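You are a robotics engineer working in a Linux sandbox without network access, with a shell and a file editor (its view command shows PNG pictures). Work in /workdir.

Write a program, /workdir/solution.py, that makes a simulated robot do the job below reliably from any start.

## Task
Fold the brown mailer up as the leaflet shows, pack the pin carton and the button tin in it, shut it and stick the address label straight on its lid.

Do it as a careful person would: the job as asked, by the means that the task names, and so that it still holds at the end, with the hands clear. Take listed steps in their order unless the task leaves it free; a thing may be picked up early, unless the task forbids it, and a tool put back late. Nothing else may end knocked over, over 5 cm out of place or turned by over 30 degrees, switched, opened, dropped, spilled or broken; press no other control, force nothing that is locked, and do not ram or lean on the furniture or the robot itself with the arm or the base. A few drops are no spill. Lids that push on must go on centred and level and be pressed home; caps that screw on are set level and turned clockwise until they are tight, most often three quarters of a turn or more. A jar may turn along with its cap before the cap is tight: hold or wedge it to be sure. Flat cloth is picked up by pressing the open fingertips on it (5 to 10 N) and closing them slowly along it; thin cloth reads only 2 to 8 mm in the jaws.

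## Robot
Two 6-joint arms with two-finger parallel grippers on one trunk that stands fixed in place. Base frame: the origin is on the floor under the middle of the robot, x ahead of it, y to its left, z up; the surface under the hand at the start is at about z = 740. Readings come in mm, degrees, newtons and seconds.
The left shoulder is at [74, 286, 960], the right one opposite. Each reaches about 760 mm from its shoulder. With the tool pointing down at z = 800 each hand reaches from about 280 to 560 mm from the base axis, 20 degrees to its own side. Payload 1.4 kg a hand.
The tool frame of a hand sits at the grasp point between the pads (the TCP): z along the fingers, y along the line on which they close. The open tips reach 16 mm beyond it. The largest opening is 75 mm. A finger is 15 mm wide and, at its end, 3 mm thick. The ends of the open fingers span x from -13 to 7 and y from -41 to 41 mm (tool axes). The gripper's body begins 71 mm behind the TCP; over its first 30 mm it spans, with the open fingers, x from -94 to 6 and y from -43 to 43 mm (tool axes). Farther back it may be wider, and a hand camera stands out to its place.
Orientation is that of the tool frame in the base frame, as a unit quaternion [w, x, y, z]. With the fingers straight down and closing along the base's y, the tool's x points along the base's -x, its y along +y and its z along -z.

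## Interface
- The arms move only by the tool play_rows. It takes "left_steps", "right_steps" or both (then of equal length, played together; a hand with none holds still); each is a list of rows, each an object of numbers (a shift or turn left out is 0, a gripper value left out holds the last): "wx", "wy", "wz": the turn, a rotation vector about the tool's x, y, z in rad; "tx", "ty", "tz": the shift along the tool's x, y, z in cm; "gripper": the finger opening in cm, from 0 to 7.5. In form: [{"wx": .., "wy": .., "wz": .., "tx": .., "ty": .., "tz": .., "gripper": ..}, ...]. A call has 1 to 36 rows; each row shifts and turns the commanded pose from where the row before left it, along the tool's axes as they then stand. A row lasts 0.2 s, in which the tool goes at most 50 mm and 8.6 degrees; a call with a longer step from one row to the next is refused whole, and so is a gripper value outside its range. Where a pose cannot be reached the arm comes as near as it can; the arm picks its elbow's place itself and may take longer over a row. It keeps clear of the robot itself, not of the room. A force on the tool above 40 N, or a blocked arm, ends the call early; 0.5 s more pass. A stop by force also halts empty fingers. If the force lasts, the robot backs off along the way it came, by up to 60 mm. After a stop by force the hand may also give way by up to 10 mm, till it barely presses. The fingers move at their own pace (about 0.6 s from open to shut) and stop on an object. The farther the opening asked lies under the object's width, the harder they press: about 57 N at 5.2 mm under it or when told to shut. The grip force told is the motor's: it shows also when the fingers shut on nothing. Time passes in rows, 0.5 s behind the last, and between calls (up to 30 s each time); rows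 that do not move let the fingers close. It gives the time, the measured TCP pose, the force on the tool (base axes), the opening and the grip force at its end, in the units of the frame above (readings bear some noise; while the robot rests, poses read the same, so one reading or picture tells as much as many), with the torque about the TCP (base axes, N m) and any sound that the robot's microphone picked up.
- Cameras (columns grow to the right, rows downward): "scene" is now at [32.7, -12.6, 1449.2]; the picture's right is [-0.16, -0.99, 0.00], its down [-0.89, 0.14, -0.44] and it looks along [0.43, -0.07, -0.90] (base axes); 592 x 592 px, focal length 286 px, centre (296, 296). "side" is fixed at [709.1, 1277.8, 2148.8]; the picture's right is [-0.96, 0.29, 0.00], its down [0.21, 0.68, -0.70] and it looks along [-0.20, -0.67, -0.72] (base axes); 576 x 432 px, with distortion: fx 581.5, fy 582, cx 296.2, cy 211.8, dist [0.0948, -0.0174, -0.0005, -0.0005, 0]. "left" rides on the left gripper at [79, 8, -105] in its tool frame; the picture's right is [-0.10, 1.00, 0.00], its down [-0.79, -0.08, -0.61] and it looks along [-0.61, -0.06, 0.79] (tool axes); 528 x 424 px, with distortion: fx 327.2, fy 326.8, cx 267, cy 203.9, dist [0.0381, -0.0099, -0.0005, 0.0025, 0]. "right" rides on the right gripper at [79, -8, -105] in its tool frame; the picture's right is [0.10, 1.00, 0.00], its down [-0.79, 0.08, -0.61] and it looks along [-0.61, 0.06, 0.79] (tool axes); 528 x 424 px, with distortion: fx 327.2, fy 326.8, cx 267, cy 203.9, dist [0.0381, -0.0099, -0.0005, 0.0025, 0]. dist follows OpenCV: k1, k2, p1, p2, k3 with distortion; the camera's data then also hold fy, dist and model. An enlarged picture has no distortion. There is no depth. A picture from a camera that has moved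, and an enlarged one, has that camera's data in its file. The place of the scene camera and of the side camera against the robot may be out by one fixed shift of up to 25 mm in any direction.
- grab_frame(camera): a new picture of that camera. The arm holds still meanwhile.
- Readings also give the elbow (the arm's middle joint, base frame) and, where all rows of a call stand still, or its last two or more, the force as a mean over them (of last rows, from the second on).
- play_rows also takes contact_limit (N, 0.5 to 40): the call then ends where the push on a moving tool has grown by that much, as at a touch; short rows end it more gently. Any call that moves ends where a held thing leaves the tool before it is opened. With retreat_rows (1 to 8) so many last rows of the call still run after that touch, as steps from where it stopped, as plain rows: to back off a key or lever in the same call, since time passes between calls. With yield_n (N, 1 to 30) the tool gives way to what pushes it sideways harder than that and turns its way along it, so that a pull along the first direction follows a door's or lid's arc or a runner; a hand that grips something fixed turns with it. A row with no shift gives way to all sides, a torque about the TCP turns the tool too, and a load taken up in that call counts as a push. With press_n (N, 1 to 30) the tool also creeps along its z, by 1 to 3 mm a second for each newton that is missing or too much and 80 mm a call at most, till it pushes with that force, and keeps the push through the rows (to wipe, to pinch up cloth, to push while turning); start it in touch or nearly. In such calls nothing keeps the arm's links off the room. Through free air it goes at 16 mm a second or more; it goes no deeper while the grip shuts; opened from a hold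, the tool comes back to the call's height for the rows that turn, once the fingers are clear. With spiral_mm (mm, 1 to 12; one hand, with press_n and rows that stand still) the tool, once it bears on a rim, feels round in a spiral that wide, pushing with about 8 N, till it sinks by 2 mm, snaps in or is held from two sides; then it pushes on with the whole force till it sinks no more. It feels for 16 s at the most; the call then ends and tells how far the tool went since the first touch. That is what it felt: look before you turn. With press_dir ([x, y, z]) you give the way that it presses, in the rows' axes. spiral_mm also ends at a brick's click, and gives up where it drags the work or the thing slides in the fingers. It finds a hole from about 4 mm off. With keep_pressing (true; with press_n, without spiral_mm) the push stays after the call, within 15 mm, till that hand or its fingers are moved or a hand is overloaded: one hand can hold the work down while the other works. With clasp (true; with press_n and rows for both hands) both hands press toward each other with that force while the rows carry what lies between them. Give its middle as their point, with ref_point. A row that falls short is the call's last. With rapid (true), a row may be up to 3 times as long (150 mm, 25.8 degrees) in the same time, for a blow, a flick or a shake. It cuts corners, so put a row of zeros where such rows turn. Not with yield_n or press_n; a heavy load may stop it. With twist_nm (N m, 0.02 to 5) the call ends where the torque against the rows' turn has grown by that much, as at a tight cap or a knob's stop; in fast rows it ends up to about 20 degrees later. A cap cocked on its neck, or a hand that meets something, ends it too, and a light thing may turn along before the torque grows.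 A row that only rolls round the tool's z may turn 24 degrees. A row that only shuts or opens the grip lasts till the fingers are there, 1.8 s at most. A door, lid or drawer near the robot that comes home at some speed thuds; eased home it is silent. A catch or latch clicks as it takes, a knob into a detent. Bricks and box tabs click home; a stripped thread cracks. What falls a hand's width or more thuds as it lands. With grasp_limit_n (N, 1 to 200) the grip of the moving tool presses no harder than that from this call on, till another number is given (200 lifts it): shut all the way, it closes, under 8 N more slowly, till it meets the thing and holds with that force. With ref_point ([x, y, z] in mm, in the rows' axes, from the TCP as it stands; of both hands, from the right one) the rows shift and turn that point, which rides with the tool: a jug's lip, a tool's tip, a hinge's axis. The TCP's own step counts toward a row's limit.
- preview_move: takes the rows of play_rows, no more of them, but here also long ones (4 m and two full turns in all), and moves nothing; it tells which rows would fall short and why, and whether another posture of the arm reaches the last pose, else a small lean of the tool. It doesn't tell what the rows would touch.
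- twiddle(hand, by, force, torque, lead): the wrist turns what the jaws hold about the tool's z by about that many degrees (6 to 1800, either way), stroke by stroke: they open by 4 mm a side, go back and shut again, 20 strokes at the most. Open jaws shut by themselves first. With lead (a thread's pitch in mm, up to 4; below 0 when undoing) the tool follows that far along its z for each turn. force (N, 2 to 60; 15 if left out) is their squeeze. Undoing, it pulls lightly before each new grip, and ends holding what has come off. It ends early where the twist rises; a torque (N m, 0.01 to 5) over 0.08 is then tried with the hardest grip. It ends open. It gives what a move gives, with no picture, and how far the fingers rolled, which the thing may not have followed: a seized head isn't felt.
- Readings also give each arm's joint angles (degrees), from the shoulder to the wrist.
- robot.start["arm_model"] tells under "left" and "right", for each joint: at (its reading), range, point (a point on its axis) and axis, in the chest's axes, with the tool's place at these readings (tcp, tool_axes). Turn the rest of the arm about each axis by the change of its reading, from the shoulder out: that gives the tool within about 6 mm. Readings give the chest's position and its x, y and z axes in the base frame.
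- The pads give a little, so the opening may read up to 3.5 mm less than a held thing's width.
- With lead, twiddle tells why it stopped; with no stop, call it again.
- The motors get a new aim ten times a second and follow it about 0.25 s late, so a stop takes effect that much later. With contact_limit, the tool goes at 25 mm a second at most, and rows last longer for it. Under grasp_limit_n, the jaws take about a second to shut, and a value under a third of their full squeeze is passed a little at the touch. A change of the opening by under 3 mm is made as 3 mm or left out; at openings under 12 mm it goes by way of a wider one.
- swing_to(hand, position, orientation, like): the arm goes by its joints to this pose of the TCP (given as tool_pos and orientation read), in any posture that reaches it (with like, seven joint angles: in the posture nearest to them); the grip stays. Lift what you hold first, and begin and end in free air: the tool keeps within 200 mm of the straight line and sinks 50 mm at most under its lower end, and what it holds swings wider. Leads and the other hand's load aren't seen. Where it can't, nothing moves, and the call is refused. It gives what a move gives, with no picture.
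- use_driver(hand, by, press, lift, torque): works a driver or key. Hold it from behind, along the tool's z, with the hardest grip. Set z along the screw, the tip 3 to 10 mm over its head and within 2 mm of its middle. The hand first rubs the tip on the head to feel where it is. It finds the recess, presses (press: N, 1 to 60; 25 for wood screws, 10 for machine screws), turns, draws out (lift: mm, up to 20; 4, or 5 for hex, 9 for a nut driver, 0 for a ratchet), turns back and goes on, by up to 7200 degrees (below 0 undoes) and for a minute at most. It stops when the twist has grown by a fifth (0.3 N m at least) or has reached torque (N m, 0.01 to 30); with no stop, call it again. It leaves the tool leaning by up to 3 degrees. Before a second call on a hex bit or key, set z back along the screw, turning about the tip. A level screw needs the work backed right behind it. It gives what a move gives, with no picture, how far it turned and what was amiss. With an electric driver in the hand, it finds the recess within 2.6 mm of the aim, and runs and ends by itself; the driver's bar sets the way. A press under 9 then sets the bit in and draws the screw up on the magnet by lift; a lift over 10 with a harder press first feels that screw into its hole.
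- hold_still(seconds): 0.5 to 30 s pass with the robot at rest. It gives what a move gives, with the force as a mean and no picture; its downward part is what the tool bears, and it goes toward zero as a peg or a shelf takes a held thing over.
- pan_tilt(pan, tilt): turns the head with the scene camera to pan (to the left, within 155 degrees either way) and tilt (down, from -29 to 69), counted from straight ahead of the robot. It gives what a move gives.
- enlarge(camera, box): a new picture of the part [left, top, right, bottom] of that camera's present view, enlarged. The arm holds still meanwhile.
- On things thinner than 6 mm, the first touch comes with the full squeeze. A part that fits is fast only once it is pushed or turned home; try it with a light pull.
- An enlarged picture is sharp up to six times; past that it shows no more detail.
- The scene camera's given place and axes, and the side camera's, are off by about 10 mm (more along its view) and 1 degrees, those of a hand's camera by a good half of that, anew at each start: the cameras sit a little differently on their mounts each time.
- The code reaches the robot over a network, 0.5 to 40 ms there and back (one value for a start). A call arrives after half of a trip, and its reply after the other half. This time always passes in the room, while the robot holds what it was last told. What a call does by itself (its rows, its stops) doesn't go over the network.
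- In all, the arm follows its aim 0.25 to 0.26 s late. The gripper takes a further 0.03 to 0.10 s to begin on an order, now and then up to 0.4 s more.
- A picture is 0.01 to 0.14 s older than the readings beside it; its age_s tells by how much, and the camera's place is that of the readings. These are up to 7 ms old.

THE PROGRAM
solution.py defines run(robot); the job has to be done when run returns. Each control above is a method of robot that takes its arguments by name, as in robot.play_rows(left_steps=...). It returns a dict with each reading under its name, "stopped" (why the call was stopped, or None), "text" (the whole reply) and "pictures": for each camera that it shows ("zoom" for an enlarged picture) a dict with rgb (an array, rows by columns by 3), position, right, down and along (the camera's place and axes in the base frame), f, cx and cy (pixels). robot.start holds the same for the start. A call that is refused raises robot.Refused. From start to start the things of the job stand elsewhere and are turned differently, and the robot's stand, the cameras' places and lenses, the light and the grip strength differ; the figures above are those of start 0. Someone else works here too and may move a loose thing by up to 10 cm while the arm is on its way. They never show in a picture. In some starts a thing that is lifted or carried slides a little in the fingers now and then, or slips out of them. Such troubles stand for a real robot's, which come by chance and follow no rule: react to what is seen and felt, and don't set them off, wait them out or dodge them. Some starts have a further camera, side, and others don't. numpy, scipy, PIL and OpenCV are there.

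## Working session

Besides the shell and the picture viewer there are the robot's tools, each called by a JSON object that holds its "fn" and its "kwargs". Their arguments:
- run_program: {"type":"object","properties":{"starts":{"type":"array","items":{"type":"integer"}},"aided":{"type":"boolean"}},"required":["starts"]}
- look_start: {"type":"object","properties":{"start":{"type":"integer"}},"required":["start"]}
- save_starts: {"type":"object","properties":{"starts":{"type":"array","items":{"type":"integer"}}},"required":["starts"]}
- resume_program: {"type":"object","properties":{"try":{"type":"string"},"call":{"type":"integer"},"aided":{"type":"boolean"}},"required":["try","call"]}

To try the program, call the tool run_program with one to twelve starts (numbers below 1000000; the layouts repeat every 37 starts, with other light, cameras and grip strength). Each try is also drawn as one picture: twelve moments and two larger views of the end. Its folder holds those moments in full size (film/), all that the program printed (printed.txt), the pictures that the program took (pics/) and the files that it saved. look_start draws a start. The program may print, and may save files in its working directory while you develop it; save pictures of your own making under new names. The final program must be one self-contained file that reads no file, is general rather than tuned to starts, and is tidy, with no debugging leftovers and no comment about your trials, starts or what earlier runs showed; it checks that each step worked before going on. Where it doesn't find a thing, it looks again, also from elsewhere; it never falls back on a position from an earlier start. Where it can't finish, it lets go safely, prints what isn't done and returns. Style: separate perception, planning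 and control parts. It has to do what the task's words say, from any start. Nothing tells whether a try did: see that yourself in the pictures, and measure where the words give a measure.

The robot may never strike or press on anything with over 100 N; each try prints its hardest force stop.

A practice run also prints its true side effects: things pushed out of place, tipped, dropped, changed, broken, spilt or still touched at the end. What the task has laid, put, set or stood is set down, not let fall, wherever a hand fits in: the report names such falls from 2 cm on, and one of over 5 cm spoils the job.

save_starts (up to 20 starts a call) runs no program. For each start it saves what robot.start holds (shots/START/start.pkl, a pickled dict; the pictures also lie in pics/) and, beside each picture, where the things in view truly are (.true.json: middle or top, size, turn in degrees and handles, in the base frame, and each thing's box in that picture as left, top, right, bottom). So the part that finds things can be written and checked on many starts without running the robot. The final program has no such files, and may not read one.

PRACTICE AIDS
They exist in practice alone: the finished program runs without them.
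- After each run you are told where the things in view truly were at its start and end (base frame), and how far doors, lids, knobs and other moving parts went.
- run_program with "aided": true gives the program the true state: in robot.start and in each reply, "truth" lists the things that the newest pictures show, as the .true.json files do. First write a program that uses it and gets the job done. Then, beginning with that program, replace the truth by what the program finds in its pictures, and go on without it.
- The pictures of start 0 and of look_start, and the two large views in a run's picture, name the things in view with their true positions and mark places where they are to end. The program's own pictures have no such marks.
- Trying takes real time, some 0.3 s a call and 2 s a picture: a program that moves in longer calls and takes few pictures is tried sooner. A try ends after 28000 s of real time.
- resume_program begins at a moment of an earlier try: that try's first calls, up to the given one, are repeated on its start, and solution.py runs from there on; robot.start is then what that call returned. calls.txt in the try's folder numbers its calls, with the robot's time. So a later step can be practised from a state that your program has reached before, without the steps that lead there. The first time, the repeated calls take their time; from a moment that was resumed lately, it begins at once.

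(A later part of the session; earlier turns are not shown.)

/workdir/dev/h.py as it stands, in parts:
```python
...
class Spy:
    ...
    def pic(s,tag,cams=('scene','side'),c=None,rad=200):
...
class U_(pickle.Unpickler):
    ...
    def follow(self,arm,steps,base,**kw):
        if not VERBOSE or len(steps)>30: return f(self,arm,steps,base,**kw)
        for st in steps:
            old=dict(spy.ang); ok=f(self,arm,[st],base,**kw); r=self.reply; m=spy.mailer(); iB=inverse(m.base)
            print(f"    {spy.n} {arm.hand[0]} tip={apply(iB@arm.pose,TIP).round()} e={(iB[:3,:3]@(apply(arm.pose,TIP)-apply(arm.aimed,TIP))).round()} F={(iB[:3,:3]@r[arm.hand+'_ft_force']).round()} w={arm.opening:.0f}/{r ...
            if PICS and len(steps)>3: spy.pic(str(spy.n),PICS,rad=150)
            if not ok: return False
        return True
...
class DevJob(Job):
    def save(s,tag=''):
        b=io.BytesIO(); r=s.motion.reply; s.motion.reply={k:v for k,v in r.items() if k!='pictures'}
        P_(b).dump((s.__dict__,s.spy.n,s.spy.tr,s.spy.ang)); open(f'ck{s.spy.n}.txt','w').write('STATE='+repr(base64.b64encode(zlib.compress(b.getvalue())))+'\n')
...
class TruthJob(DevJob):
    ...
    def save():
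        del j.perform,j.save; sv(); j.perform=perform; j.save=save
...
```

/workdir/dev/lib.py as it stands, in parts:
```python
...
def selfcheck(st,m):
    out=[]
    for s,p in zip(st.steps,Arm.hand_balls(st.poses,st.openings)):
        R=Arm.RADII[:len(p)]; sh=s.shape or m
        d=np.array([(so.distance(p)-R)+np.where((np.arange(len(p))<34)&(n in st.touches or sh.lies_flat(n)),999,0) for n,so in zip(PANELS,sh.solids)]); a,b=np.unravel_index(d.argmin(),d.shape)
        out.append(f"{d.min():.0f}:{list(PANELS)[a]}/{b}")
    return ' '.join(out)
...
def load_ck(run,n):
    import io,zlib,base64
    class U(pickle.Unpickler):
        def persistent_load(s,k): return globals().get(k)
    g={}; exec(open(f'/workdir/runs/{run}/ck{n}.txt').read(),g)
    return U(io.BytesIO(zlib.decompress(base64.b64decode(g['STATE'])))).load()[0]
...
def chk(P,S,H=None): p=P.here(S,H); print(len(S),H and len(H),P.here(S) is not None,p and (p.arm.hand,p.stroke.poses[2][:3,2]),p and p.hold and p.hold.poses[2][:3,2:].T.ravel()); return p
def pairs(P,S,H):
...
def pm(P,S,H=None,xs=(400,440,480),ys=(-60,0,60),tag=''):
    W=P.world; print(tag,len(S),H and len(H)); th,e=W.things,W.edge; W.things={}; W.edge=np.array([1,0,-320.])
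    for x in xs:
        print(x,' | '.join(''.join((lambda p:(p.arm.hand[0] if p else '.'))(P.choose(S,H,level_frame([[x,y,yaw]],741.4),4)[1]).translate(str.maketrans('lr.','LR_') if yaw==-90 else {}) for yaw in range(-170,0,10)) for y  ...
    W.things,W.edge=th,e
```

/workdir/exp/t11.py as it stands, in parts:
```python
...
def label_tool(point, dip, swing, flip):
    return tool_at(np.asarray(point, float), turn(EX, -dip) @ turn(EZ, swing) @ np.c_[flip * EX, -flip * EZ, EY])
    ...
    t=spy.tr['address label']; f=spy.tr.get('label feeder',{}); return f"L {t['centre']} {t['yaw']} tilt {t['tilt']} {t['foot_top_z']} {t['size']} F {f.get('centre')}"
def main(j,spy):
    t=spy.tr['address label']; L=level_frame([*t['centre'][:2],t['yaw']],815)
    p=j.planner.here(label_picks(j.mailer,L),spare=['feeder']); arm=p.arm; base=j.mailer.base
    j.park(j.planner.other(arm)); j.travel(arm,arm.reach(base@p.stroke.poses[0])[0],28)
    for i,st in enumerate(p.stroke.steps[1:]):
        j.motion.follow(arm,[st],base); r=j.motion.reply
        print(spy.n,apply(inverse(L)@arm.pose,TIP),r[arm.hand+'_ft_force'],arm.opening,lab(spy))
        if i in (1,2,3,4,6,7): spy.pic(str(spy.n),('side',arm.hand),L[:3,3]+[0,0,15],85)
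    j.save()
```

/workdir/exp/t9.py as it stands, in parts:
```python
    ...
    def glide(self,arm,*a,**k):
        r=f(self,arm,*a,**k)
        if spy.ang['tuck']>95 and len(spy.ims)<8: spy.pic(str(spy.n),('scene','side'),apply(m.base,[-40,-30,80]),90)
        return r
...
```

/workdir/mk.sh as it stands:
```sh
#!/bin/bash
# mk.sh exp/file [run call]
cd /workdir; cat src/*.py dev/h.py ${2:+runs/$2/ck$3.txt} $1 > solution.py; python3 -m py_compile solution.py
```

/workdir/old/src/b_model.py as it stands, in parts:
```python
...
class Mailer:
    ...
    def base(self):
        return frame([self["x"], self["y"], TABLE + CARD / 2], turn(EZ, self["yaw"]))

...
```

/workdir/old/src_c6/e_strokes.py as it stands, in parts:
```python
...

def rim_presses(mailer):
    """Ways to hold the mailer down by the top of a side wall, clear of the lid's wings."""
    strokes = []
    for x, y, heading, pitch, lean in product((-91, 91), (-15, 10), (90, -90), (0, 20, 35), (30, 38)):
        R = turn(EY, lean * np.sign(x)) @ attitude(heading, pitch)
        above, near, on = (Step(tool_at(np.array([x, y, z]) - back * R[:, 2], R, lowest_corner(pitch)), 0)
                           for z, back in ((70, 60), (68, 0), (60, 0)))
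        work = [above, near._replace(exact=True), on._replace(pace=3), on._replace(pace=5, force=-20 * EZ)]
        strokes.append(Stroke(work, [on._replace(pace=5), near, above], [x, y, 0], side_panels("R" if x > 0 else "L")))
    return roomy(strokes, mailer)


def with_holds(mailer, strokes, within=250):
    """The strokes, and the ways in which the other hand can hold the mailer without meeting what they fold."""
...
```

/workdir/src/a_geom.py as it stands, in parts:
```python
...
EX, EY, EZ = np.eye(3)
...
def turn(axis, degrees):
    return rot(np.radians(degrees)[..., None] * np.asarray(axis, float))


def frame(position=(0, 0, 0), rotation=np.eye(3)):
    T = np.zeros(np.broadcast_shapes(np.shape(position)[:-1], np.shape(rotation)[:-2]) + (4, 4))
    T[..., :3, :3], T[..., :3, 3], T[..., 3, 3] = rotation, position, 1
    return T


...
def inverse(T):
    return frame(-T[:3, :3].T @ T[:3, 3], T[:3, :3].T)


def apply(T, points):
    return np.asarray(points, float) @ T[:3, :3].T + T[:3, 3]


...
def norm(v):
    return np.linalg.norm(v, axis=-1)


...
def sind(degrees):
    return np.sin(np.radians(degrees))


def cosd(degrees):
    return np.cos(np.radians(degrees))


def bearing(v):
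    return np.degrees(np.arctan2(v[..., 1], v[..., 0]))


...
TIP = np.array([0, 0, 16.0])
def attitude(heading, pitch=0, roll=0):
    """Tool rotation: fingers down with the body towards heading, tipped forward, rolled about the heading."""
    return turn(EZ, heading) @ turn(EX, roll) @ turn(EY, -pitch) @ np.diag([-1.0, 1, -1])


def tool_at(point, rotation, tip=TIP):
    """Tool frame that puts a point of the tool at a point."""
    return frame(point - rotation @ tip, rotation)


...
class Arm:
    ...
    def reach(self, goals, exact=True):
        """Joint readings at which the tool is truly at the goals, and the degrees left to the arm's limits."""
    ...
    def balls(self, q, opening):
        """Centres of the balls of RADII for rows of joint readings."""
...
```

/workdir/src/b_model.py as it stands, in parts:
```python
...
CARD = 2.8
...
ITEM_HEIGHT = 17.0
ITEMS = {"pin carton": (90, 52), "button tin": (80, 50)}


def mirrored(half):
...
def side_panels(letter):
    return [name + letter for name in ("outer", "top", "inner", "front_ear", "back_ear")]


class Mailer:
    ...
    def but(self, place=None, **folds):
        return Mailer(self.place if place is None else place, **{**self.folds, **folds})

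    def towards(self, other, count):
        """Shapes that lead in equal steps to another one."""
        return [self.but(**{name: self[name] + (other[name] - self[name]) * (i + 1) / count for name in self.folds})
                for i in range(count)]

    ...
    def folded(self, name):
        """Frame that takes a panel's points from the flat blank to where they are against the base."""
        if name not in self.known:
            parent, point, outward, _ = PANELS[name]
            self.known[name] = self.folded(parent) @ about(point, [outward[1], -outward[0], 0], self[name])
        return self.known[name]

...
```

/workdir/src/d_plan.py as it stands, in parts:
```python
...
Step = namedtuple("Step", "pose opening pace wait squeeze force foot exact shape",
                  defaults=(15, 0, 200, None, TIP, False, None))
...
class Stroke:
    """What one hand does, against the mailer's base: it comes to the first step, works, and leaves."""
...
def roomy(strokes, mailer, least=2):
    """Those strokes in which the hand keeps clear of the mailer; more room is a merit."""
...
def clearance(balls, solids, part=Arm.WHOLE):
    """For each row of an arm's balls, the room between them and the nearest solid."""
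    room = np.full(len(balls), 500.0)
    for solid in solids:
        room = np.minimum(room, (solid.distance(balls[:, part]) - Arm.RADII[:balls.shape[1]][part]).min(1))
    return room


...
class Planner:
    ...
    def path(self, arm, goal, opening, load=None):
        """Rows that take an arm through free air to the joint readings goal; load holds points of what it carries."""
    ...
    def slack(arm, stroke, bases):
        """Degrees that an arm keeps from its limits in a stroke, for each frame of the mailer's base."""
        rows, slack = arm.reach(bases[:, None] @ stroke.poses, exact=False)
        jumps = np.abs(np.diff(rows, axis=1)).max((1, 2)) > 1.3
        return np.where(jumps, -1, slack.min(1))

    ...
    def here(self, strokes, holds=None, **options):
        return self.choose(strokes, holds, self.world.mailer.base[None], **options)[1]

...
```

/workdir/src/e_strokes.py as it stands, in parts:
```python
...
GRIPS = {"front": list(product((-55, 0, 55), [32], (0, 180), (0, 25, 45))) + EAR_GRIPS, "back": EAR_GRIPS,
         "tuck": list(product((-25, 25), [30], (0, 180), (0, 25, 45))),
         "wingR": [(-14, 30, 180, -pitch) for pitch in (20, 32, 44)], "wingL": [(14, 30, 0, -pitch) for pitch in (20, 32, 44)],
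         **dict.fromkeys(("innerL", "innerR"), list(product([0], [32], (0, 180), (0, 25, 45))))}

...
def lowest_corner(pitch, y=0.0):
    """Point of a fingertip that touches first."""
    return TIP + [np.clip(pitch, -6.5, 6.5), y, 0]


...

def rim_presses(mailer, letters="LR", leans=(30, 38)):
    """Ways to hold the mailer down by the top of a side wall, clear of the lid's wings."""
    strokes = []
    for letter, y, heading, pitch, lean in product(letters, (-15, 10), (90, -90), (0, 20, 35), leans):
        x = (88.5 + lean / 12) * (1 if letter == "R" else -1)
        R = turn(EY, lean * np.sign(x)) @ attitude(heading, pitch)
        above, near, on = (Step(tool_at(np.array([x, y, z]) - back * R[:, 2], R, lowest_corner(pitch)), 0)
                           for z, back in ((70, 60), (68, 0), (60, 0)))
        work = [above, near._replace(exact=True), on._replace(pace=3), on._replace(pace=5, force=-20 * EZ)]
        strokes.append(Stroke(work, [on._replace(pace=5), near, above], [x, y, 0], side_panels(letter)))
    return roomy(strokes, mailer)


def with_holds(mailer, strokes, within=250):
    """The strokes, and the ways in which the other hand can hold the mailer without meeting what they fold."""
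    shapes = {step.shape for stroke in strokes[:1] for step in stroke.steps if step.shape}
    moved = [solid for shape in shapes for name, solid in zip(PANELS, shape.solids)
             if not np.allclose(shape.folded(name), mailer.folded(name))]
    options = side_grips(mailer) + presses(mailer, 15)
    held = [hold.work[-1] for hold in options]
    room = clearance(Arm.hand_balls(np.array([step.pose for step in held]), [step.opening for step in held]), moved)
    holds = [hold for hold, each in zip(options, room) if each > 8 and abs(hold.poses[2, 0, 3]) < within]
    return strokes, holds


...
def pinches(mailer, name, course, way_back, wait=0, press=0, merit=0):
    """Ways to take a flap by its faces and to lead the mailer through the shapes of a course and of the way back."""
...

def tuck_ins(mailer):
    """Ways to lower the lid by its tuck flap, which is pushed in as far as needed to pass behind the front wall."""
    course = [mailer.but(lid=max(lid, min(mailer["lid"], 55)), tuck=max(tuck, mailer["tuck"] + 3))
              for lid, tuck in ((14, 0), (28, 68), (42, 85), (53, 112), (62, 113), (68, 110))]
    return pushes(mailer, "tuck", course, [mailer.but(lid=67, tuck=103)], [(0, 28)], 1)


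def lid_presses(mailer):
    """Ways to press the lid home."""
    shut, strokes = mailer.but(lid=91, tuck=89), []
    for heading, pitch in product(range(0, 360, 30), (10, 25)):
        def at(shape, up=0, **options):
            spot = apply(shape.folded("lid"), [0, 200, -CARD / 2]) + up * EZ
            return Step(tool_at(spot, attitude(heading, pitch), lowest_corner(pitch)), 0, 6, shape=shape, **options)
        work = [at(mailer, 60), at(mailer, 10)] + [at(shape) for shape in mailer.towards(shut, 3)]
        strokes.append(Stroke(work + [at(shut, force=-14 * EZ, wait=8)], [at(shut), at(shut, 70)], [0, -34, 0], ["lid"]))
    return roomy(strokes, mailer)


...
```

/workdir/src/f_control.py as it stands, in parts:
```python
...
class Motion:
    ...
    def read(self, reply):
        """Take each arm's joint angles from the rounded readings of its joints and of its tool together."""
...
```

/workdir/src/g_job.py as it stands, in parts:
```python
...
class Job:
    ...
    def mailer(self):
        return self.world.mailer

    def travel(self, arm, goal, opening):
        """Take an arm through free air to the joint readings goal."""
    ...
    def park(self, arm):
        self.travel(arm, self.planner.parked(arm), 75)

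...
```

{"fn": "resume_program", "kwargs": {"try": "089_start28", "call": 902, "aided": true}}

```text
start 28: the program ran to its end; ended at 2322 s after 28 calls; force stops 0; side effects: pc label is still touched; picture: runs/090_start28/film.png
truly, at the start (base frame, mm): brown mailer middle [403.0, -1.0, 741.0], turned -98.0 degrees; pin carton middle [676.0, 223.0, 748.0], turned -140.0 degrees; brown mailer inside top [406.0, -2.0, 743.0], turned -98.0 degrees; button tin middle [388.0, 336.0, 748.0], turned 18.0 degrees; address label middle [608.0, -337.0, 815.0], turned -78.0 degrees; brown mailer right front ear middle [307.0, -103.0, 741.0], turned to -0.0 degrees (shut 90.0, open 0.0); brown mailer left front ear middle [337.0, 122.0, 741.0], turned to -0.0 degrees (shut 90.0, open 0.0); brown mailer right outer wall middle [386.0, -123.0, 741.0], turned to -0.0 degrees (shut 90.0, open 0.0); brown mailer left wall top middle [423.0, 152.0, 741.0], turned to 0.0 degrees (shut 90.0, open 0.0); brown mailer left inner wall middle [427.0, 184.0, 741.0], turned to 0.0 degrees (shut 90.0, open 0.0); brown mailer left outer wall middle [419.0, 120.0, 741.0], turned to -0.0 degrees (shut 90.0, open 0.0); brown mailer right wall top middle [382.0, -155.0, 741.0], turned to 0.0 degrees (shut 90.0, open 0.0); brown mailer front wall middle [321.0, 10.0, 741.0], turned to -0.0 degrees (shut 90.0, open 0.0); brown mailer right inner wall middle [378.0, -186.0, 741.0], turned to 0.0 degrees (shut 90.0, open 0.0); brown mailer right back ear middle [468.0, -125.0, 741.0], turned to 0.0 degrees (shut 90.0, open 0.0); brown mailer left back ear middle [498.0, 101.0, 741.0], turned to 0.0 degrees (shut 90.0, open 0.0)
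truly, at the end (base frame, mm): brown mailer middle [561.0, -91.0, 741.0], turned -60.0 degrees; pin carton middle [542.0, -59.0, 751.0], turned -150.0 degrees; button tin middle [574.0, -121.0, 751.0], turned 26.0 degrees; address label middle [628.0, -336.0, 863.0], turned -78.0 degrees; label feeder middle [648.0, -329.0, 777.0], turned -78.0 degrees; brown mailer right wall top middle [606.0, -168.0, 799.0], turned to 92.8 degrees (shut 90.0, open 0.0); brown mailer right outer wall middle [608.0, -171.0, 771.0], turned to 89.5 degrees (shut 90.0, open 0.0); brown mailer right inner wall middle [604.0, -165.0, 771.0], turned to 86.4 degrees (shut 90.0, open 0.0); brown mailer right lid wing middle [600.0, -157.0, 777.0], turned to 102.9 degrees (shut 90.0, open 0.0); brown mailer front wall middle [514.0, -118.0, 770.0], turned to 89.4 degrees (shut 90.0, open 0.0); brown mailer tuck flap middle [516.0, -116.0, 769.0], turned to 88.0 degrees (shut 90.0, open 0.0); brown mailer lid middle [561.0, -90.0, 797.0], turned to 91.5 degrees (shut 90.0, open 0.0); brown mailer back wall middle [607.0, -64.0, 771.0], turned to 90.9 degrees (shut 90.0, open 0.0); brown mailer left lid wing middle [522.0, -23.0, 777.0], turned to 102.6 degrees (shut 90.0, open 0.0); brown mailer left wall top middle [515.0, -13.0, 800.0], turned to 83.6 degrees (shut 90.0, open 0.0); brown mailer left inner wall middle [517.0, -16.0, 772.0], turned to 95.6 degrees (shut 90.0, open 0.0)
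truly, parts that move: brown mailer right front ear turns from 90 (shut) to 0 (open) degrees: -0 at the start, -0 to -0 on the way, -0 at the end; brown mailer left front ear turns from 90 (shut) to 0 (open) degrees: -0 at the start, -0 to -0 on the way, -0 at the end; brown mailer right outer wall turns from 90 (shut) to 0 (open) degrees: -0 at the start, -0 to 90.4 on the way, 89.5 at the end; brown mailer left wall top turns from 90 (shut) to 0 (open) degrees: 0 at the start, 0 to 83.6 on the way, 83.6 at the end; brown mailer left inner wall turns from 90 (shut) to 0 (open) degrees: 0 at the start, 0 to 95.6 on the way, 95.6 at the end; brown mailer left outer wall turns from 90 (shut) to 0 (open) degrees: -0 at the start, -0 to 89.6 on the way, 89.5 at the end; brown mailer right wall top turns from 90 (shut) to 0 (open) degrees: 0 at the start, 0 to 94 on the way, 92.8 at the end; brown mailer front wall turns from 90 (shut) to 0 (open) degrees: -0 at the start, -0 to 89.9 on the way, 89.4 at the end
907 [  0.7 -43.3  12.8] [-3.2, 0.9, 0.1] 28.1 L [608.0, -337.0, 815.0] -78.0 tilt 0 [814.0, 816.0] [60.0, 85.0, 0.0] F [648.0, -329.0, 777.0]
911 [ -0.3 -31.7  -1.3] [3.8, -2.2, -1.3] 28.1 L [608.0, -337.0, 815.0] -78.0 tilt 0 [814.0, 816.0] [60.0, 85.0, 0.0] F [648.0, -329.0, 777.0]
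915 [ -1.1 -32.    0.8] [-3.1, -3.4, 4.2] 7.3 L [609.0, -337.0, 819.0] -78.0 tilt 0 [815.0, 823.0] [60.0, 85.0, 0.0] F [648.0, -329.0, 777.0]
918 [ -0.1 -26.7  13.1] [-1.5, -1.6, -2.0] 0.3 L [613.0, -336.0, 826.0] -78.0 tilt 1 [815.0, 837.0] [60.0, 85.0, 0.0] F [648.0, -329.0, 777.0]
921 [  1.  -19.4  27.5] [0.5, -0.7, -3.8] 0.3 L [619.0, -337.0, 833.0] -78.0 tilt 22 [815.0, 851.0] [60.0, 85.0, 0.0] F [648.0, -329.0, 777.0]
924 [  0.4 -14.   41. ] [-0.3, 0.1, -3.9] 0.3 L [621.0, -336.0, 840.0] -78.0 tilt 34 [815.0, 864.0] [60.0, 85.0, 0.0] F [648.0, -329.0, 777.0]
925 [ 0.8 -8.  55.3] [-0.8, 0.1, -4.0] 0.3 L [622.0, -336.0, 847.0] -78.0 tilt 49 [815.0, 879.0] [60.0, 85.0, 0.0] F [648.0, -329.0, 777.0]
928 [ 1.7 -1.  70.9] [1.6, -1.1, -0.7] 0.3 L [628.0, -336.0, 863.0] -78.0 tilt 49 [830.0, 895.0] [60.0, 85.0, 0.0] F [648.0, -329.0, 777.0]
real 31 cpu 1
```

View /workdir/runs/090_start28/m.png

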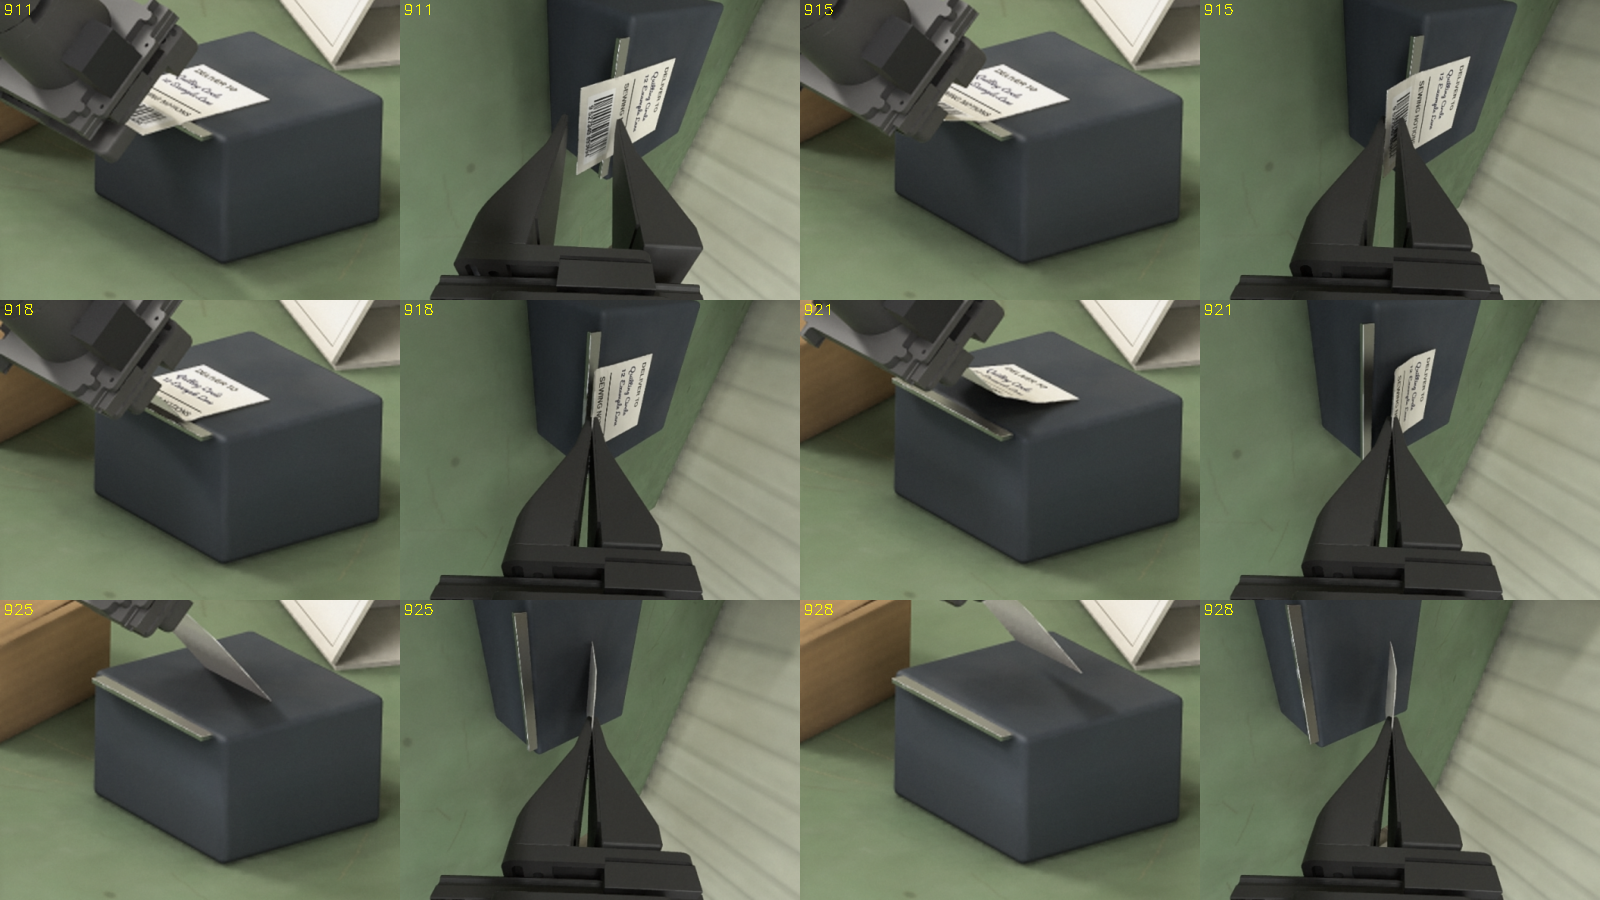

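```bash
cd /workdir && python3 - <<'EOF'
s=open('exp/t11.py').read()
s=s[:s.index('def main')]+'''def label_lays(mailer, flip, swing=0, x=20):
    strokes, top = [], apply(mailer.folded("lid"), [0, 164, -CARD / 2])
    for dip in (24, 32, 40):
        def at(y, up, opening=0, **options):
            pose = label_tool(top + [x, y, up], dip, swing, flip)
            return Step(pose @ frame(-flip * opening / 2 * EY), opening, **options)
        far, near = 42.5 - 73 * cosd(dip + 6), -30.5 + 14 * (1 - cosd(dip))
        work = [at(far, 73 * sind(dip + 6) + 40), at(far, 73 * sind(dip + 6) + 6, exact=True), at(far, 73 * sind(dip + 6), pace=2)]
        work += [at(-30.5 + s * (1 - cosd(dip)), s * sind(dip), pace=4) for s in (60, 35, 14)]
        up = 14 * sind(dip)
        strokes.append(Stroke(work, [at(near, up, 14, wait=0.6), at(near - 8, up, 14, pace=2), at(near - 20, up, 14, pace=2), at(near - 50, up + 30, 14)], (), ["lid"], -dip))
    return strokes
def label_rubs(mailer, points, press=5):
    strokes, top = [], apply(mailer.folded("lid"), [0, 164, -CARD / 2])
    for heading, pitch in product(range(0, 360, 20), (15, 30, 45)):
        def at(spot, up, **options):
            return Step(tool_at(top + [*spot, up], attitude(heading, pitch), lowest_corner(pitch)), 0, **options)
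        work = [at(points[0], 50), at(points[0], 8), at(points[0], 0, pace=3)] + [at(spot, 0, pace=5, force=-press * EZ) for spot in points]
        strokes.append(Stroke(work, [at(points[-1], 0), at(points[-1], 10,pace=3), at(points[-1], 50)], (), ["lid"]))
    return roomy(strokes, mailer)
def main(j,spy):
    arm=j.arms[1]; m=j.mailer; base=m.base; flip=-np.sign(arm.pose[2,1])
    p=j.planner.here(label_rubs(m,[(0,28),(40,28),(40,10),(0,10)]),label_lays(m,flip))
    print(p.helper.hand,p.hold.poses[0][:3,2])
    def go(arm,steps,pics):
        for i,st in enumerate(steps):
            j.motion.follow(arm,[st],base); r=j.motion.reply; t=spy.tr['address label']
            print(spy.n,apply(inverse(base)@arm.pose,TIP),arm.opening,apply(inverse(spy.mailer().base),t['centre']),t['yaw'],t['tilt'],t['foot_top_z'],spy.mailer().place)
            if i in pics: spy.pic(str(spy.n),('side',),apply(base,[20,0,70]),85)
    j.motion.glide(arm,j.planner.path(arm,arm.reach(base@p.hold.poses[0])[0],0,np.array([[30,0,90],[-30,0,90.]])),0)
    go(arm,p.hold.work[1:],(1,3,4))
    j.travel(p.arm,p.arm.reach(base@p.stroke.poses[0])[0],0); go(p.arm,p.stroke.steps[1:],(3,8)); j.park(p.arm)
    go(arm,p.hold.leave,(0,1,3))
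    j.save()
'''
open('exp/t11.py','w').write(s)
EOF
cat > /tmp/a.py <<'EOF'
exec(open('dev/lib.py').read())
TruthJob=None
exec(open('exp/t11.py').read())
d=load_ck('090_start28',930); P=d['planner']; m=P.world.mailer;flip=-np.sign(P.arms[1].pose[2,1])
chk(P,label_rubs(m,[(0,28),(40,28),(40,10),(0,10)]),label_lays(m,flip)); print(flip,[P.slack(P.arms[1],s,m.base[None]) for s in label_lays(m,flip)])
EOF
ls runs/090_start28; python3 /tmp/a.py; ./mk.sh exp/t11.py 090_start28 930
```

```text
calls.txt
ck930.txt
film
film.png
m.png
pics
printed.txt
solution.py
54 3 True None None
-1.0 [array([27.9]), array([36.5]), array([38.1])]
```

```bash
cd /workdir && cat >> /tmp/a.py <<'EOF'
pairs(P,label_rubs(m,[(0,28),(40,28),(40,10),(0,10)]),label_lays(m,flip))
for s in label_lays(m,flip): print(selfcheck(s,m))
EOF
python3 /tmp/a.py
```

```text
54 3 True None None
-1.0 [array([27.9]), array([36.5]), array([38.1])]
73:front_earR/34 44:front/17 38:front/17 26:front/11 16:front/11 7:front/11 7:front/11 6:front/5 3:front/1 40:front/1
90:front/1 58:front/17 52:front/17 38:front/11 24:front/11 12:front/11 12:front/11 9:front/5 5:front/1 42:front/1
100:front/1 70:front/5 64:front/5 48:front/5 32:front/5 17:front/11 17:front/11 13:front/5 7:front/1 43:front/1
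```

```bash
cd /workdir && sed -i 's/(15, 30, 45)):/(15, 30, 45, 58)):/' exp/t11.py && python3 /tmp/a.py | head -3; ./mk.sh exp/t11.py 090_start28 930
```

```text
67 3 True None None
-1.0 [array([27.9]), array([36.5]), array([38.1])]
73:front_earR/34 44:front/17 38:front/17 26:front/11 16:front/11 7:front/11 7:front/11 6:front/5 3:front/1 40:front/1
```

```bash
cd /workdir && cat >> /tmp/a.py <<'EOF'
print([[ (n,clearance(P.arms[1].balls(P.arms[1].reach(m.base@s.poses)[0],0),[t]).min().round()) for n,t in P.world.things.items()] for s in label_lays(m,flip)])
print(max(P.slack(P.arms[0],s,m.base[None]) for s in label_rubs(m,[(0,28),(40,28),(40,10),(0,10)])))
EOF
python3 /tmp/a.py | tail -2
```

```text
[[('feeder', 40.0), ('leaflet', 200.0), ('pin carton', 129.0)], [('feeder', 46.0), ('leaflet', 195.0), ('pin carton', 139.0)], [('feeder', 55.0), ('leaflet', 189.0), ('pin carton', 144.0)]]
[-17.2]
```

```bash
cd /workdir && python3 - <<'EOF'
s=open('exp/t11.py').read()
s=s.replace('''    p=j.planner.here(label_rubs(m,[(0,28),(40,28),(40,10),(0,10)]),label_lays(m,flip))
''','''    p=j.planner.here(label_lays(m,flip)); p=p._replace(helper=p.arm,hold=p.stroke)
''').replace('''    j.travel(p.arm,p.arm.reach(base@p.stroke.poses[0])[0],0); go(p.arm,p.stroke.steps[1:],(3,8)); j.park(p.arm)
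''','').replace('(0,1,3))','(0,1,2,3))').replace('(1,3,4))','(1,2,3,4))')
open('exp/t11.py','w').write(s)
EOF
./mk.sh exp/t11.py 090_start28 930
```

```text
(no output)
```

{"fn": "resume_program", "kwargs": {"try": "090_start28", "call": 930, "aided": true}}

```text
start 28: the program ran to its end; ended at 2346 s after 22 calls; force stops 0; side effects: none; picture: runs/091_start28/film.png
truly, at the start (base frame, mm): brown mailer middle [403.0, -1.0, 741.0], turned -98.0 degrees; pin carton middle [676.0, 223.0, 748.0], turned -140.0 degrees; brown mailer inside top [406.0, -2.0, 743.0], turned -98.0 degrees; button tin middle [388.0, 336.0, 748.0], turned 18.0 degrees; address label middle [608.0, -337.0, 815.0], turned -78.0 degrees; brown mailer right front ear middle [307.0, -103.0, 741.0], turned to -0.0 degrees (shut 90.0, open 0.0); brown mailer left front ear middle [337.0, 122.0, 741.0], turned to -0.0 degrees (shut 90.0, open 0.0); brown mailer right outer wall middle [386.0, -123.0, 741.0], turned to -0.0 degrees (shut 90.0, open 0.0); brown mailer left wall top middle [423.0, 152.0, 741.0], turned to 0.0 degrees (shut 90.0, open 0.0); brown mailer left inner wall middle [427.0, 184.0, 741.0], turned to 0.0 degrees (shut 90.0, open 0.0); brown mailer left outer wall middle [419.0, 120.0, 741.0], turned to -0.0 degrees (shut 90.0, open 0.0); brown mailer right wall top middle [382.0, -155.0, 741.0], turned to 0.0 degrees (shut 90.0, open 0.0); brown mailer front wall middle [321.0, 10.0, 741.0], turned to -0.0 degrees (shut 90.0, open 0.0); brown mailer right inner wall middle [378.0, -186.0, 741.0], turned to 0.0 degrees (shut 90.0, open 0.0); brown mailer right back ear middle [468.0, -125.0, 741.0], turned to 0.0 degrees (shut 90.0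, open 0.0); brown mailer left back ear middle [498.0, 101.0, 741.0], turned to 0.0 degrees (shut 90.0, open 0.0)
truly, at the end (base frame, mm): brown mailer middle [544.0, -104.0, 741.0], turned -66.0 degrees; address label middle [555.0, -123.0, 799.0], turned -67.0 degrees; brown mailer front wall middle [494.0, -126.0, 770.0], turned to 89.3 degrees (shut 90.0, open 0.0); brown mailer tuck flap middle [497.0, -125.0, 769.0], turned to 88.1 degrees (shut 90.0, open 0.0); brown mailer lid middle [544.0, -103.0, 797.0], turned to 91.4 degrees (shut 90.0, open 0.0); brown mailer right wall top middle [581.0, -186.0, 799.0], turned to 92.8 degrees (shut 90.0, open 0.0); brown mailer right front ear middle [553.0, -198.0, 769.0], turned to 89.5 degrees (shut 90.0, open 0.0); brown mailer right lid wing middle [576.0, -174.0, 777.0], turned to 102.9 degrees (shut 90.0, open 0.0); brown mailer right inner wall middle [579.0, -182.0, 771.0], turned to 86.4 degrees (shut 90.0, open 0.0); brown mailer right outer wall middle [582.0, -189.0, 771.0], turned to 89.5 degrees (shut 90.0, open 0.0); brown mailer left wall top middle [507.0, -21.0, 800.0], turned to 83.6 degrees (shut 90.0, open 0.0); brown mailer back wall middle [593.0, -82.0, 771.0], turned to 91.0 degrees (shut 90.0, open 0.0); brown mailer left outer wall middle [505.0, -18.0, 771.0], turned to 89.6 degrees (shut 90.0, open 0.0); label feeder middle [648.0, -329.0, 777.0], turned -78.0 degrees
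truly, parts that move: brown mailer right front ear turns from 90 (shut) to 0 (open) degrees: -0 at the start, -0 to 89.5 on the way, 89.5 at the end; brown mailer left front ear turns from 90 (shut) to 0 (open) degrees: -0 at the start, -0 to -0 on the way, -0 at the end; brown mailer right outer wall turns from 90 (shut) to 0 (open) degrees: -0 at the start, -0 to 89.5 on the way, 89.5 at the end; brown mailer left wall top turns from 90 (shut) to 0 (open) degrees: 0 at the start, 0 to 83.6 on the way, 83.6 at the end; brown mailer left inner wall turns from 90 (shut) to 0 (open) degrees: 0 at the start, 0 to 95.6 on the way, 95.6 at the end; brown mailer left outer wall turns from 90 (shut) to 0 (open) degrees: -0 at the start, -0 to 89.6 on the way, 89.6 at the end; brown mailer right wall top turns from 90 (shut) to 0 (open) degrees: 0 at the start, 0 to 92.8 on the way, 92.8 at the end; brown mailer front wall turns from 90 (shut) to 0 (open) degrees: -0 at the start, -0 to 89.4 on the way, 89.3 at the end
right [ 0.   0.9 -0.4]
935 [ 21.  -19.3 100.3] 0.3 [22.9  7.6 84.6] -61.0 30 [805.0, 847.0] [561. -91. -60.]
936 [ 21.  -20.   93.8] 0.3 [22.9  7.6 78.6] -61.0 28 [801.0, 840.0] [561. -91. -60.]
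939 [ 20.8 -25.2  80.2] 0.3 [21.4  5.  72.6] -61.0 17 [801.0, 827.0] [561. -91. -60.]
941 [ 20.7 -27.5  70.4] 0.3 [21.7  3.6 67.6] -61.0 6 [801.0, 816.0] [561. -91. -60.]
943 [ 20.5 -28.4  64.7] 0.3 [21.7  3.6 63.6] -61.0 2 [799.0, 811.0] [560. -91. -60.]
945 [ 19.8 -26.2  68.4] 14.2 [22.6  3.1 61.6] -60.0 2 [798.0, 808.0] [560. -91. -60.]
947 [ 18.4 -34.1  66.6] 14.2 [22.9  2.6 61.6] -63.0 6 [799.0, 807.0] [555. -93. -62.]
949 [ 19.8 -46.7  67.9] 14.2 [22.3  2.8 62.6] -65.0 7 [799.0, 808.0] [ 547. -101.  -65.]
951 [ 19.8 -76.   98.5] 14.2 [21.8  2.3 57.6] -67.0 3 [797.0, 801.0] [ 544. -104.  -66.]
real 45 cpu 1
```

View /workdir/runs/091_start28/m.png

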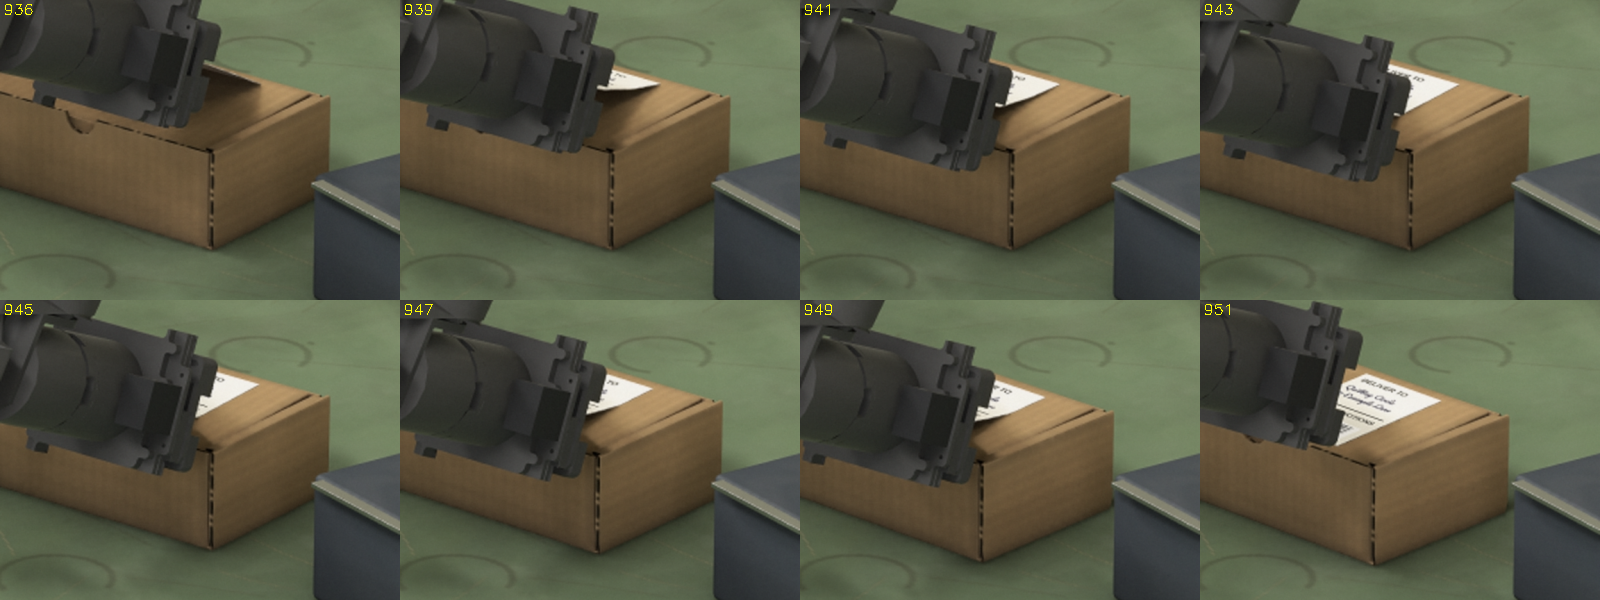

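```bash
cd /workdir && cp -r src old/src_c7 && python3 - <<'EOF'
s=open('src/e_strokes.py').read()
s=s.replace('''         "tuck": list(product((-25, 25), [30], (0, 180), (0, 25, 45))),
         "wingR": [(-14, 30, 180, -pitch) for pitch in (20, 32, 44)], "wingL": [(14, 30, 0, -pitch) for pitch in (20, 32, 44)],
''','''         "tuck": [(-15, 32, 0, 30), (-15, 32, 0, 45), (-10, 32, 0, 55), (0, 32, 0, 63)],
         "wingR": [(-14, 30, 180, -pitch) for pitch in (30, 43, 54)], "wingL": [(14, 30, 0, -pitch) for pitch in (30, 43, 54)],
''')
a=s.index('def rim_presses'); b=s.index('def with_holds')
s=s[:a]+'''def rim_presses(mailer):
    """Ways to hold the mailer down by the top of a side wall, clear of the lid's wings."""
    strokes = []
    for (letter, x), heading, pitch, lean in product((("L", -89), ("R", 89)), (90, -90), (0, 15, 30, 42), (17, 23)):
        R = turn(EY, lean * np.sign(x)) @ attitude(heading, pitch)
        above, near, on = (Step(tool_at(np.array([x, -18, z]) - back * R[:, 2], R, lowest_corner(pitch)), 0)
                           for z, back in ((70, 60), (66, 0), (60, 0)))
        work = [above, near._replace(exact=True), on._replace(pace=3), on._replace(pace=5, force=-16 * EZ)]
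        strokes.append(Stroke(work, [on._replace(pace=5), near, above], [x, -18, 0], side_panels(letter), -lean))
    return roomy(strokes, mailer.but(lid=60), 1)


'''+s[b:]
a=s.index('def tuck_ins'); b=s.index('def lid_presses')
s=s[:a]+'''def tuck_folds(mailer):
    """Ways to fold the tuck flap, and then to draw the lid forward by it."""
    folded, drawn, kept = (mailer.but(tuck=tuck, lid=lid) for tuck, lid in ((104, -4), (46, 42), (55, 17)))
    return pinches(mailer, "tuck", mailer.towards(folded, 8), folded.towards(drawn, 4) + drawn.towards(kept, 2), 8, press=4)


def tuck_ins(mailer):
    """Ways to lower the lid with one fingertip on it and the other on the tuck flap, to guide that behind the front wall."""
    strokes = []
    for heading, pitch in product((0, 180), (10, 25, 40, 50)):
        def at(lid, tuck, on_tuck=42, on_lid=38, off=0, push=(0, 0), **options):
            shape = mailer.but(lid=lid, tuck=tuck)
            a = apply(shape.folded("tuck"), [10 * cosd(heading), 216.6 + on_tuck, -CARD / 2 - off])
            b = apply(shape.folded("lid"), [10 * cosd(heading), 216.6 - on_lid, -CARD / 2 - off])
            R, opening = turn(EX, max(-18, bearing((b - a)[1:]))) @ attitude(heading, pitch), min(norm(b - a), 70)
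            tip = lowest_corner(pitch, -cosd(heading) * opening / 2)
            return Step(tool_at(a, R, tip), opening, 6, force=np.r_[0, push], shape=shape, **options)
        lid, tuck = mailer["lid"], mailer["tuck"]
        work = [at(lid, tuck, off=40), at(lid, tuck, off=12, exact=True)]
        work += [at(*angles) for angles in np.linspace([lid, tuck], [61, 68], 4)]
        work += [at(58, 88, push=(2, 0)), at(55, 112, 38, 36, push=(3, 0), wait=0.6), at(63, 112, 32, 36, push=(3, -0.5)),
                 at(72, 108, 24, 34, push=(2.5, -1), wait=0.6), at(80, 96, 12, 32), at(80, 60, 14, 32)]
        work.append(work[-1]._replace(pose=frame(-15 * EZ) @ work[-1].pose, force=-10 * EZ, wait=1))
        leave = [Step(frame(up * EZ) @ work[-1].pose, work[-1].opening, 8, shape=mailer.but(lid=91, tuck=88)) for up in (0, 60)]
        strokes.append(Stroke(work, leave, [0, -30, 0], ["lid", "tuck"]))
    return roomy(strokes, mailer), rim_presses(mailer)


'''+s[b:]
s+='''

LABEL_FREE = 73  # how far the label stands out of the fingers


def label_grip(along, up, dip, swing, flip):
    """Tool frame, against the flat label, that holds its near end dipping towards the far end."""
    return tool_at(np.array([18 * sind(swing), along, up]), turn(EX, -dip) @ turn(EZ, swing) @ np.c_[flip * EX, -flip * EZ, EY])


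def peeled(length, dip, *grip):
    """Tool frame at which so much of the label is off what it sticks to."""
    return label_grip(LABEL[1] / 2 - LABEL_FREE + length * (1 - cosd(dip)), length * sind(dip), dip, *grip)


def label_picks(mailer, label, grip):
    """Ways to take the label by the end that stands out of its feeder, and to peel it off."""
    strokes, T = [], inverse(mailer.base) @ label
    for dip in (20, 32, 44, 54, 62):
        def at(length, opening, back=0, **options):
            return Step(T @ peeled(length, dip, *grip) @ frame(-back * EZ), opening, **options)
        work = [at(0, 30, 45), at(0, 30, 18, exact=True), at(0, 30, pace=5, exact=True), at(0, 0, wait=1.2)]
        strokes.append(Stroke(work, [at(length, 0, pace=4) for length in (80, 110)], merit=-abs(dip - 35) / 2))
    return strokes


def label_seat(mailer):
    """Frame of the label on the lid, as on the leaflet."""
    return mailer.folded("lid") @ frame([20, 165.5, -CARD / 2], turn(EX, 180))


def label_lays(mailer, grip, askew=np.eye(4)):
    """Ways to roll the label onto the lid from its far end on; askew is how the tool sits off the meant grip."""
    strokes = []
    for dip in (24, 32, 40):
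        def at(pose, opening=0, shift=(0, 0, 0), **options):
            return Step(label_seat(mailer) @ frame(shift) @ pose @ askew @ frame(-grip[1] * opening / 2 * EY), opening, **options)
        first = label_grip(LABEL[1] / 2 - LABEL_FREE * cosd(dip + 6), LABEL_FREE * sind(dip + 6), dip, *grip)
        work = [at(first, shift=40 * EZ), at(first, shift=7 * EZ, exact=True), at(first, pace=2)]
        work += [at(peeled(length, dip, *grip), pace=4) for length in (60, 35, 14)]
        leave = [at(peeled(14, dip, *grip), 14, (0, -back, up), pace=pace, wait=wait)
                 for back, up, pace, wait in ((0, 0, 2, 0.8), (24, 0, 2, 0), (50, 30, 8, 0))]
        strokes.append(Stroke(work, leave, (), ["lid"], -dip / 2))
    return strokes


def label_presses(mailer):
    """Ways to hold the label down by its far end, and then to press it on all over."""
    strokes = []
    for heading, pitch in product(range(0, 360, 20), (15, 30, 45)):
        def dab(x, y, high=7):
            def at(up, **options):
                return Step(tool_at(apply(label_seat(mailer), [x, y, up]), attitude(heading, pitch), lowest_corner(pitch)), 0, 6,
                            **options)
            return [at(high), at(0), at(0, force=-7 * EZ, wait=0.2), at(0), at(high)]
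        first = dab(0, 22, 50)
        more = [step for y, x in product((34, 17, 0, -17, -35), (-18, 18)) for step in dab(x, y)]
        strokes.append(Stroke(first[:3], first[3:4] + more + dab(0, -35, 50)[-1:], (), ["lid"]))
    return roomy(strokes, mailer)
'''
open('src/e_strokes.py','w').write(s)
s=open('src/b_model.py').read()
s=s.replace('''(80, 50)}
''','''(80, 50)}
LABEL = (60, 85)
''')
open('src/b_model.py','w').write(s)
EOF
cat > /tmp/a.py <<'EOF'
exec(open('dev/lib.py').read())
d=load_ck('080_start28',383); P=d['planner']; W=P.world; m=W.mailer; print(m.place)
W.mailer=m=m.but(wingL=103,wingR=103)
o=dict(xs=(400,440,480,520),ys=(-120,-60,0,60))
pm(P,tuck_folds(m),tag='fold',**o)
W.mailer=m=m.but(lid=17,tuck=56); pm(P,*tuck_ins(m),tag='in',**o)
W.mailer=m=m.but(lid=91,tuck=88)
for g in ((0,1),(0,-1)): pm(P,label_presses(m),label_lays(m,g),tag=g,**o)
EOF
time python3 /tmp/a.py
```

```text
[427.   3. -86.]
fold 4 None
400 ........_........ | ........_........ | ........_........ | ........_........
440 ........_......l. | ........_......l. | ........_........ | ........_........
480 ........_lllllll. | ........_...lllll | ........_......ll | ........_........
520 ........_.lllll.. | ........_llllllll | ........_....llll | ........_.......l
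in 8 30
400 .rrrrrrrRlllllll. | .rrrrrrrRlllllll. | .rrrrrrrLlllllll. | .rrrrrrrRllllllll
440 ..rrrrrr_.lllll.. | .rrrrrrrRlllllll. | .rrrrrrrRlllllll. | .rrrrrrr_lllllll.
480 ...rrrrr_..llll.. | ..rrrrrr_.lllll.. | ..rrrrrr_.lllll.. | ..rrrrr._llllll..
520 ....rrr._....l... | ...rrrr._...ll... | ...rrr.._..lll... | ...rrr.._..lll...
(0, 1) 54 3
400 ........_........ | ........_........ | ........_........ | ........_........
440 ........_........ | ........_........ | ........_........ | ........_........
480 ........_........ | ........_........ | ........_........ | ........_........
520 ........_........ | ........_........ | ........_........ | ........_........
(0, -1) 54 3
400 ........_........ | ........_........ | ........_........ | ........_........
440 ........_........ | ........_........ | ........_........ | ........_........
480 ........_........ | ........_........ | ........_........ | ........_........
520 ........_........ | ........_........ | ........_........ | ........_........
real	3m20.598s
user	3m6.611s
sys	0m14.003s
```

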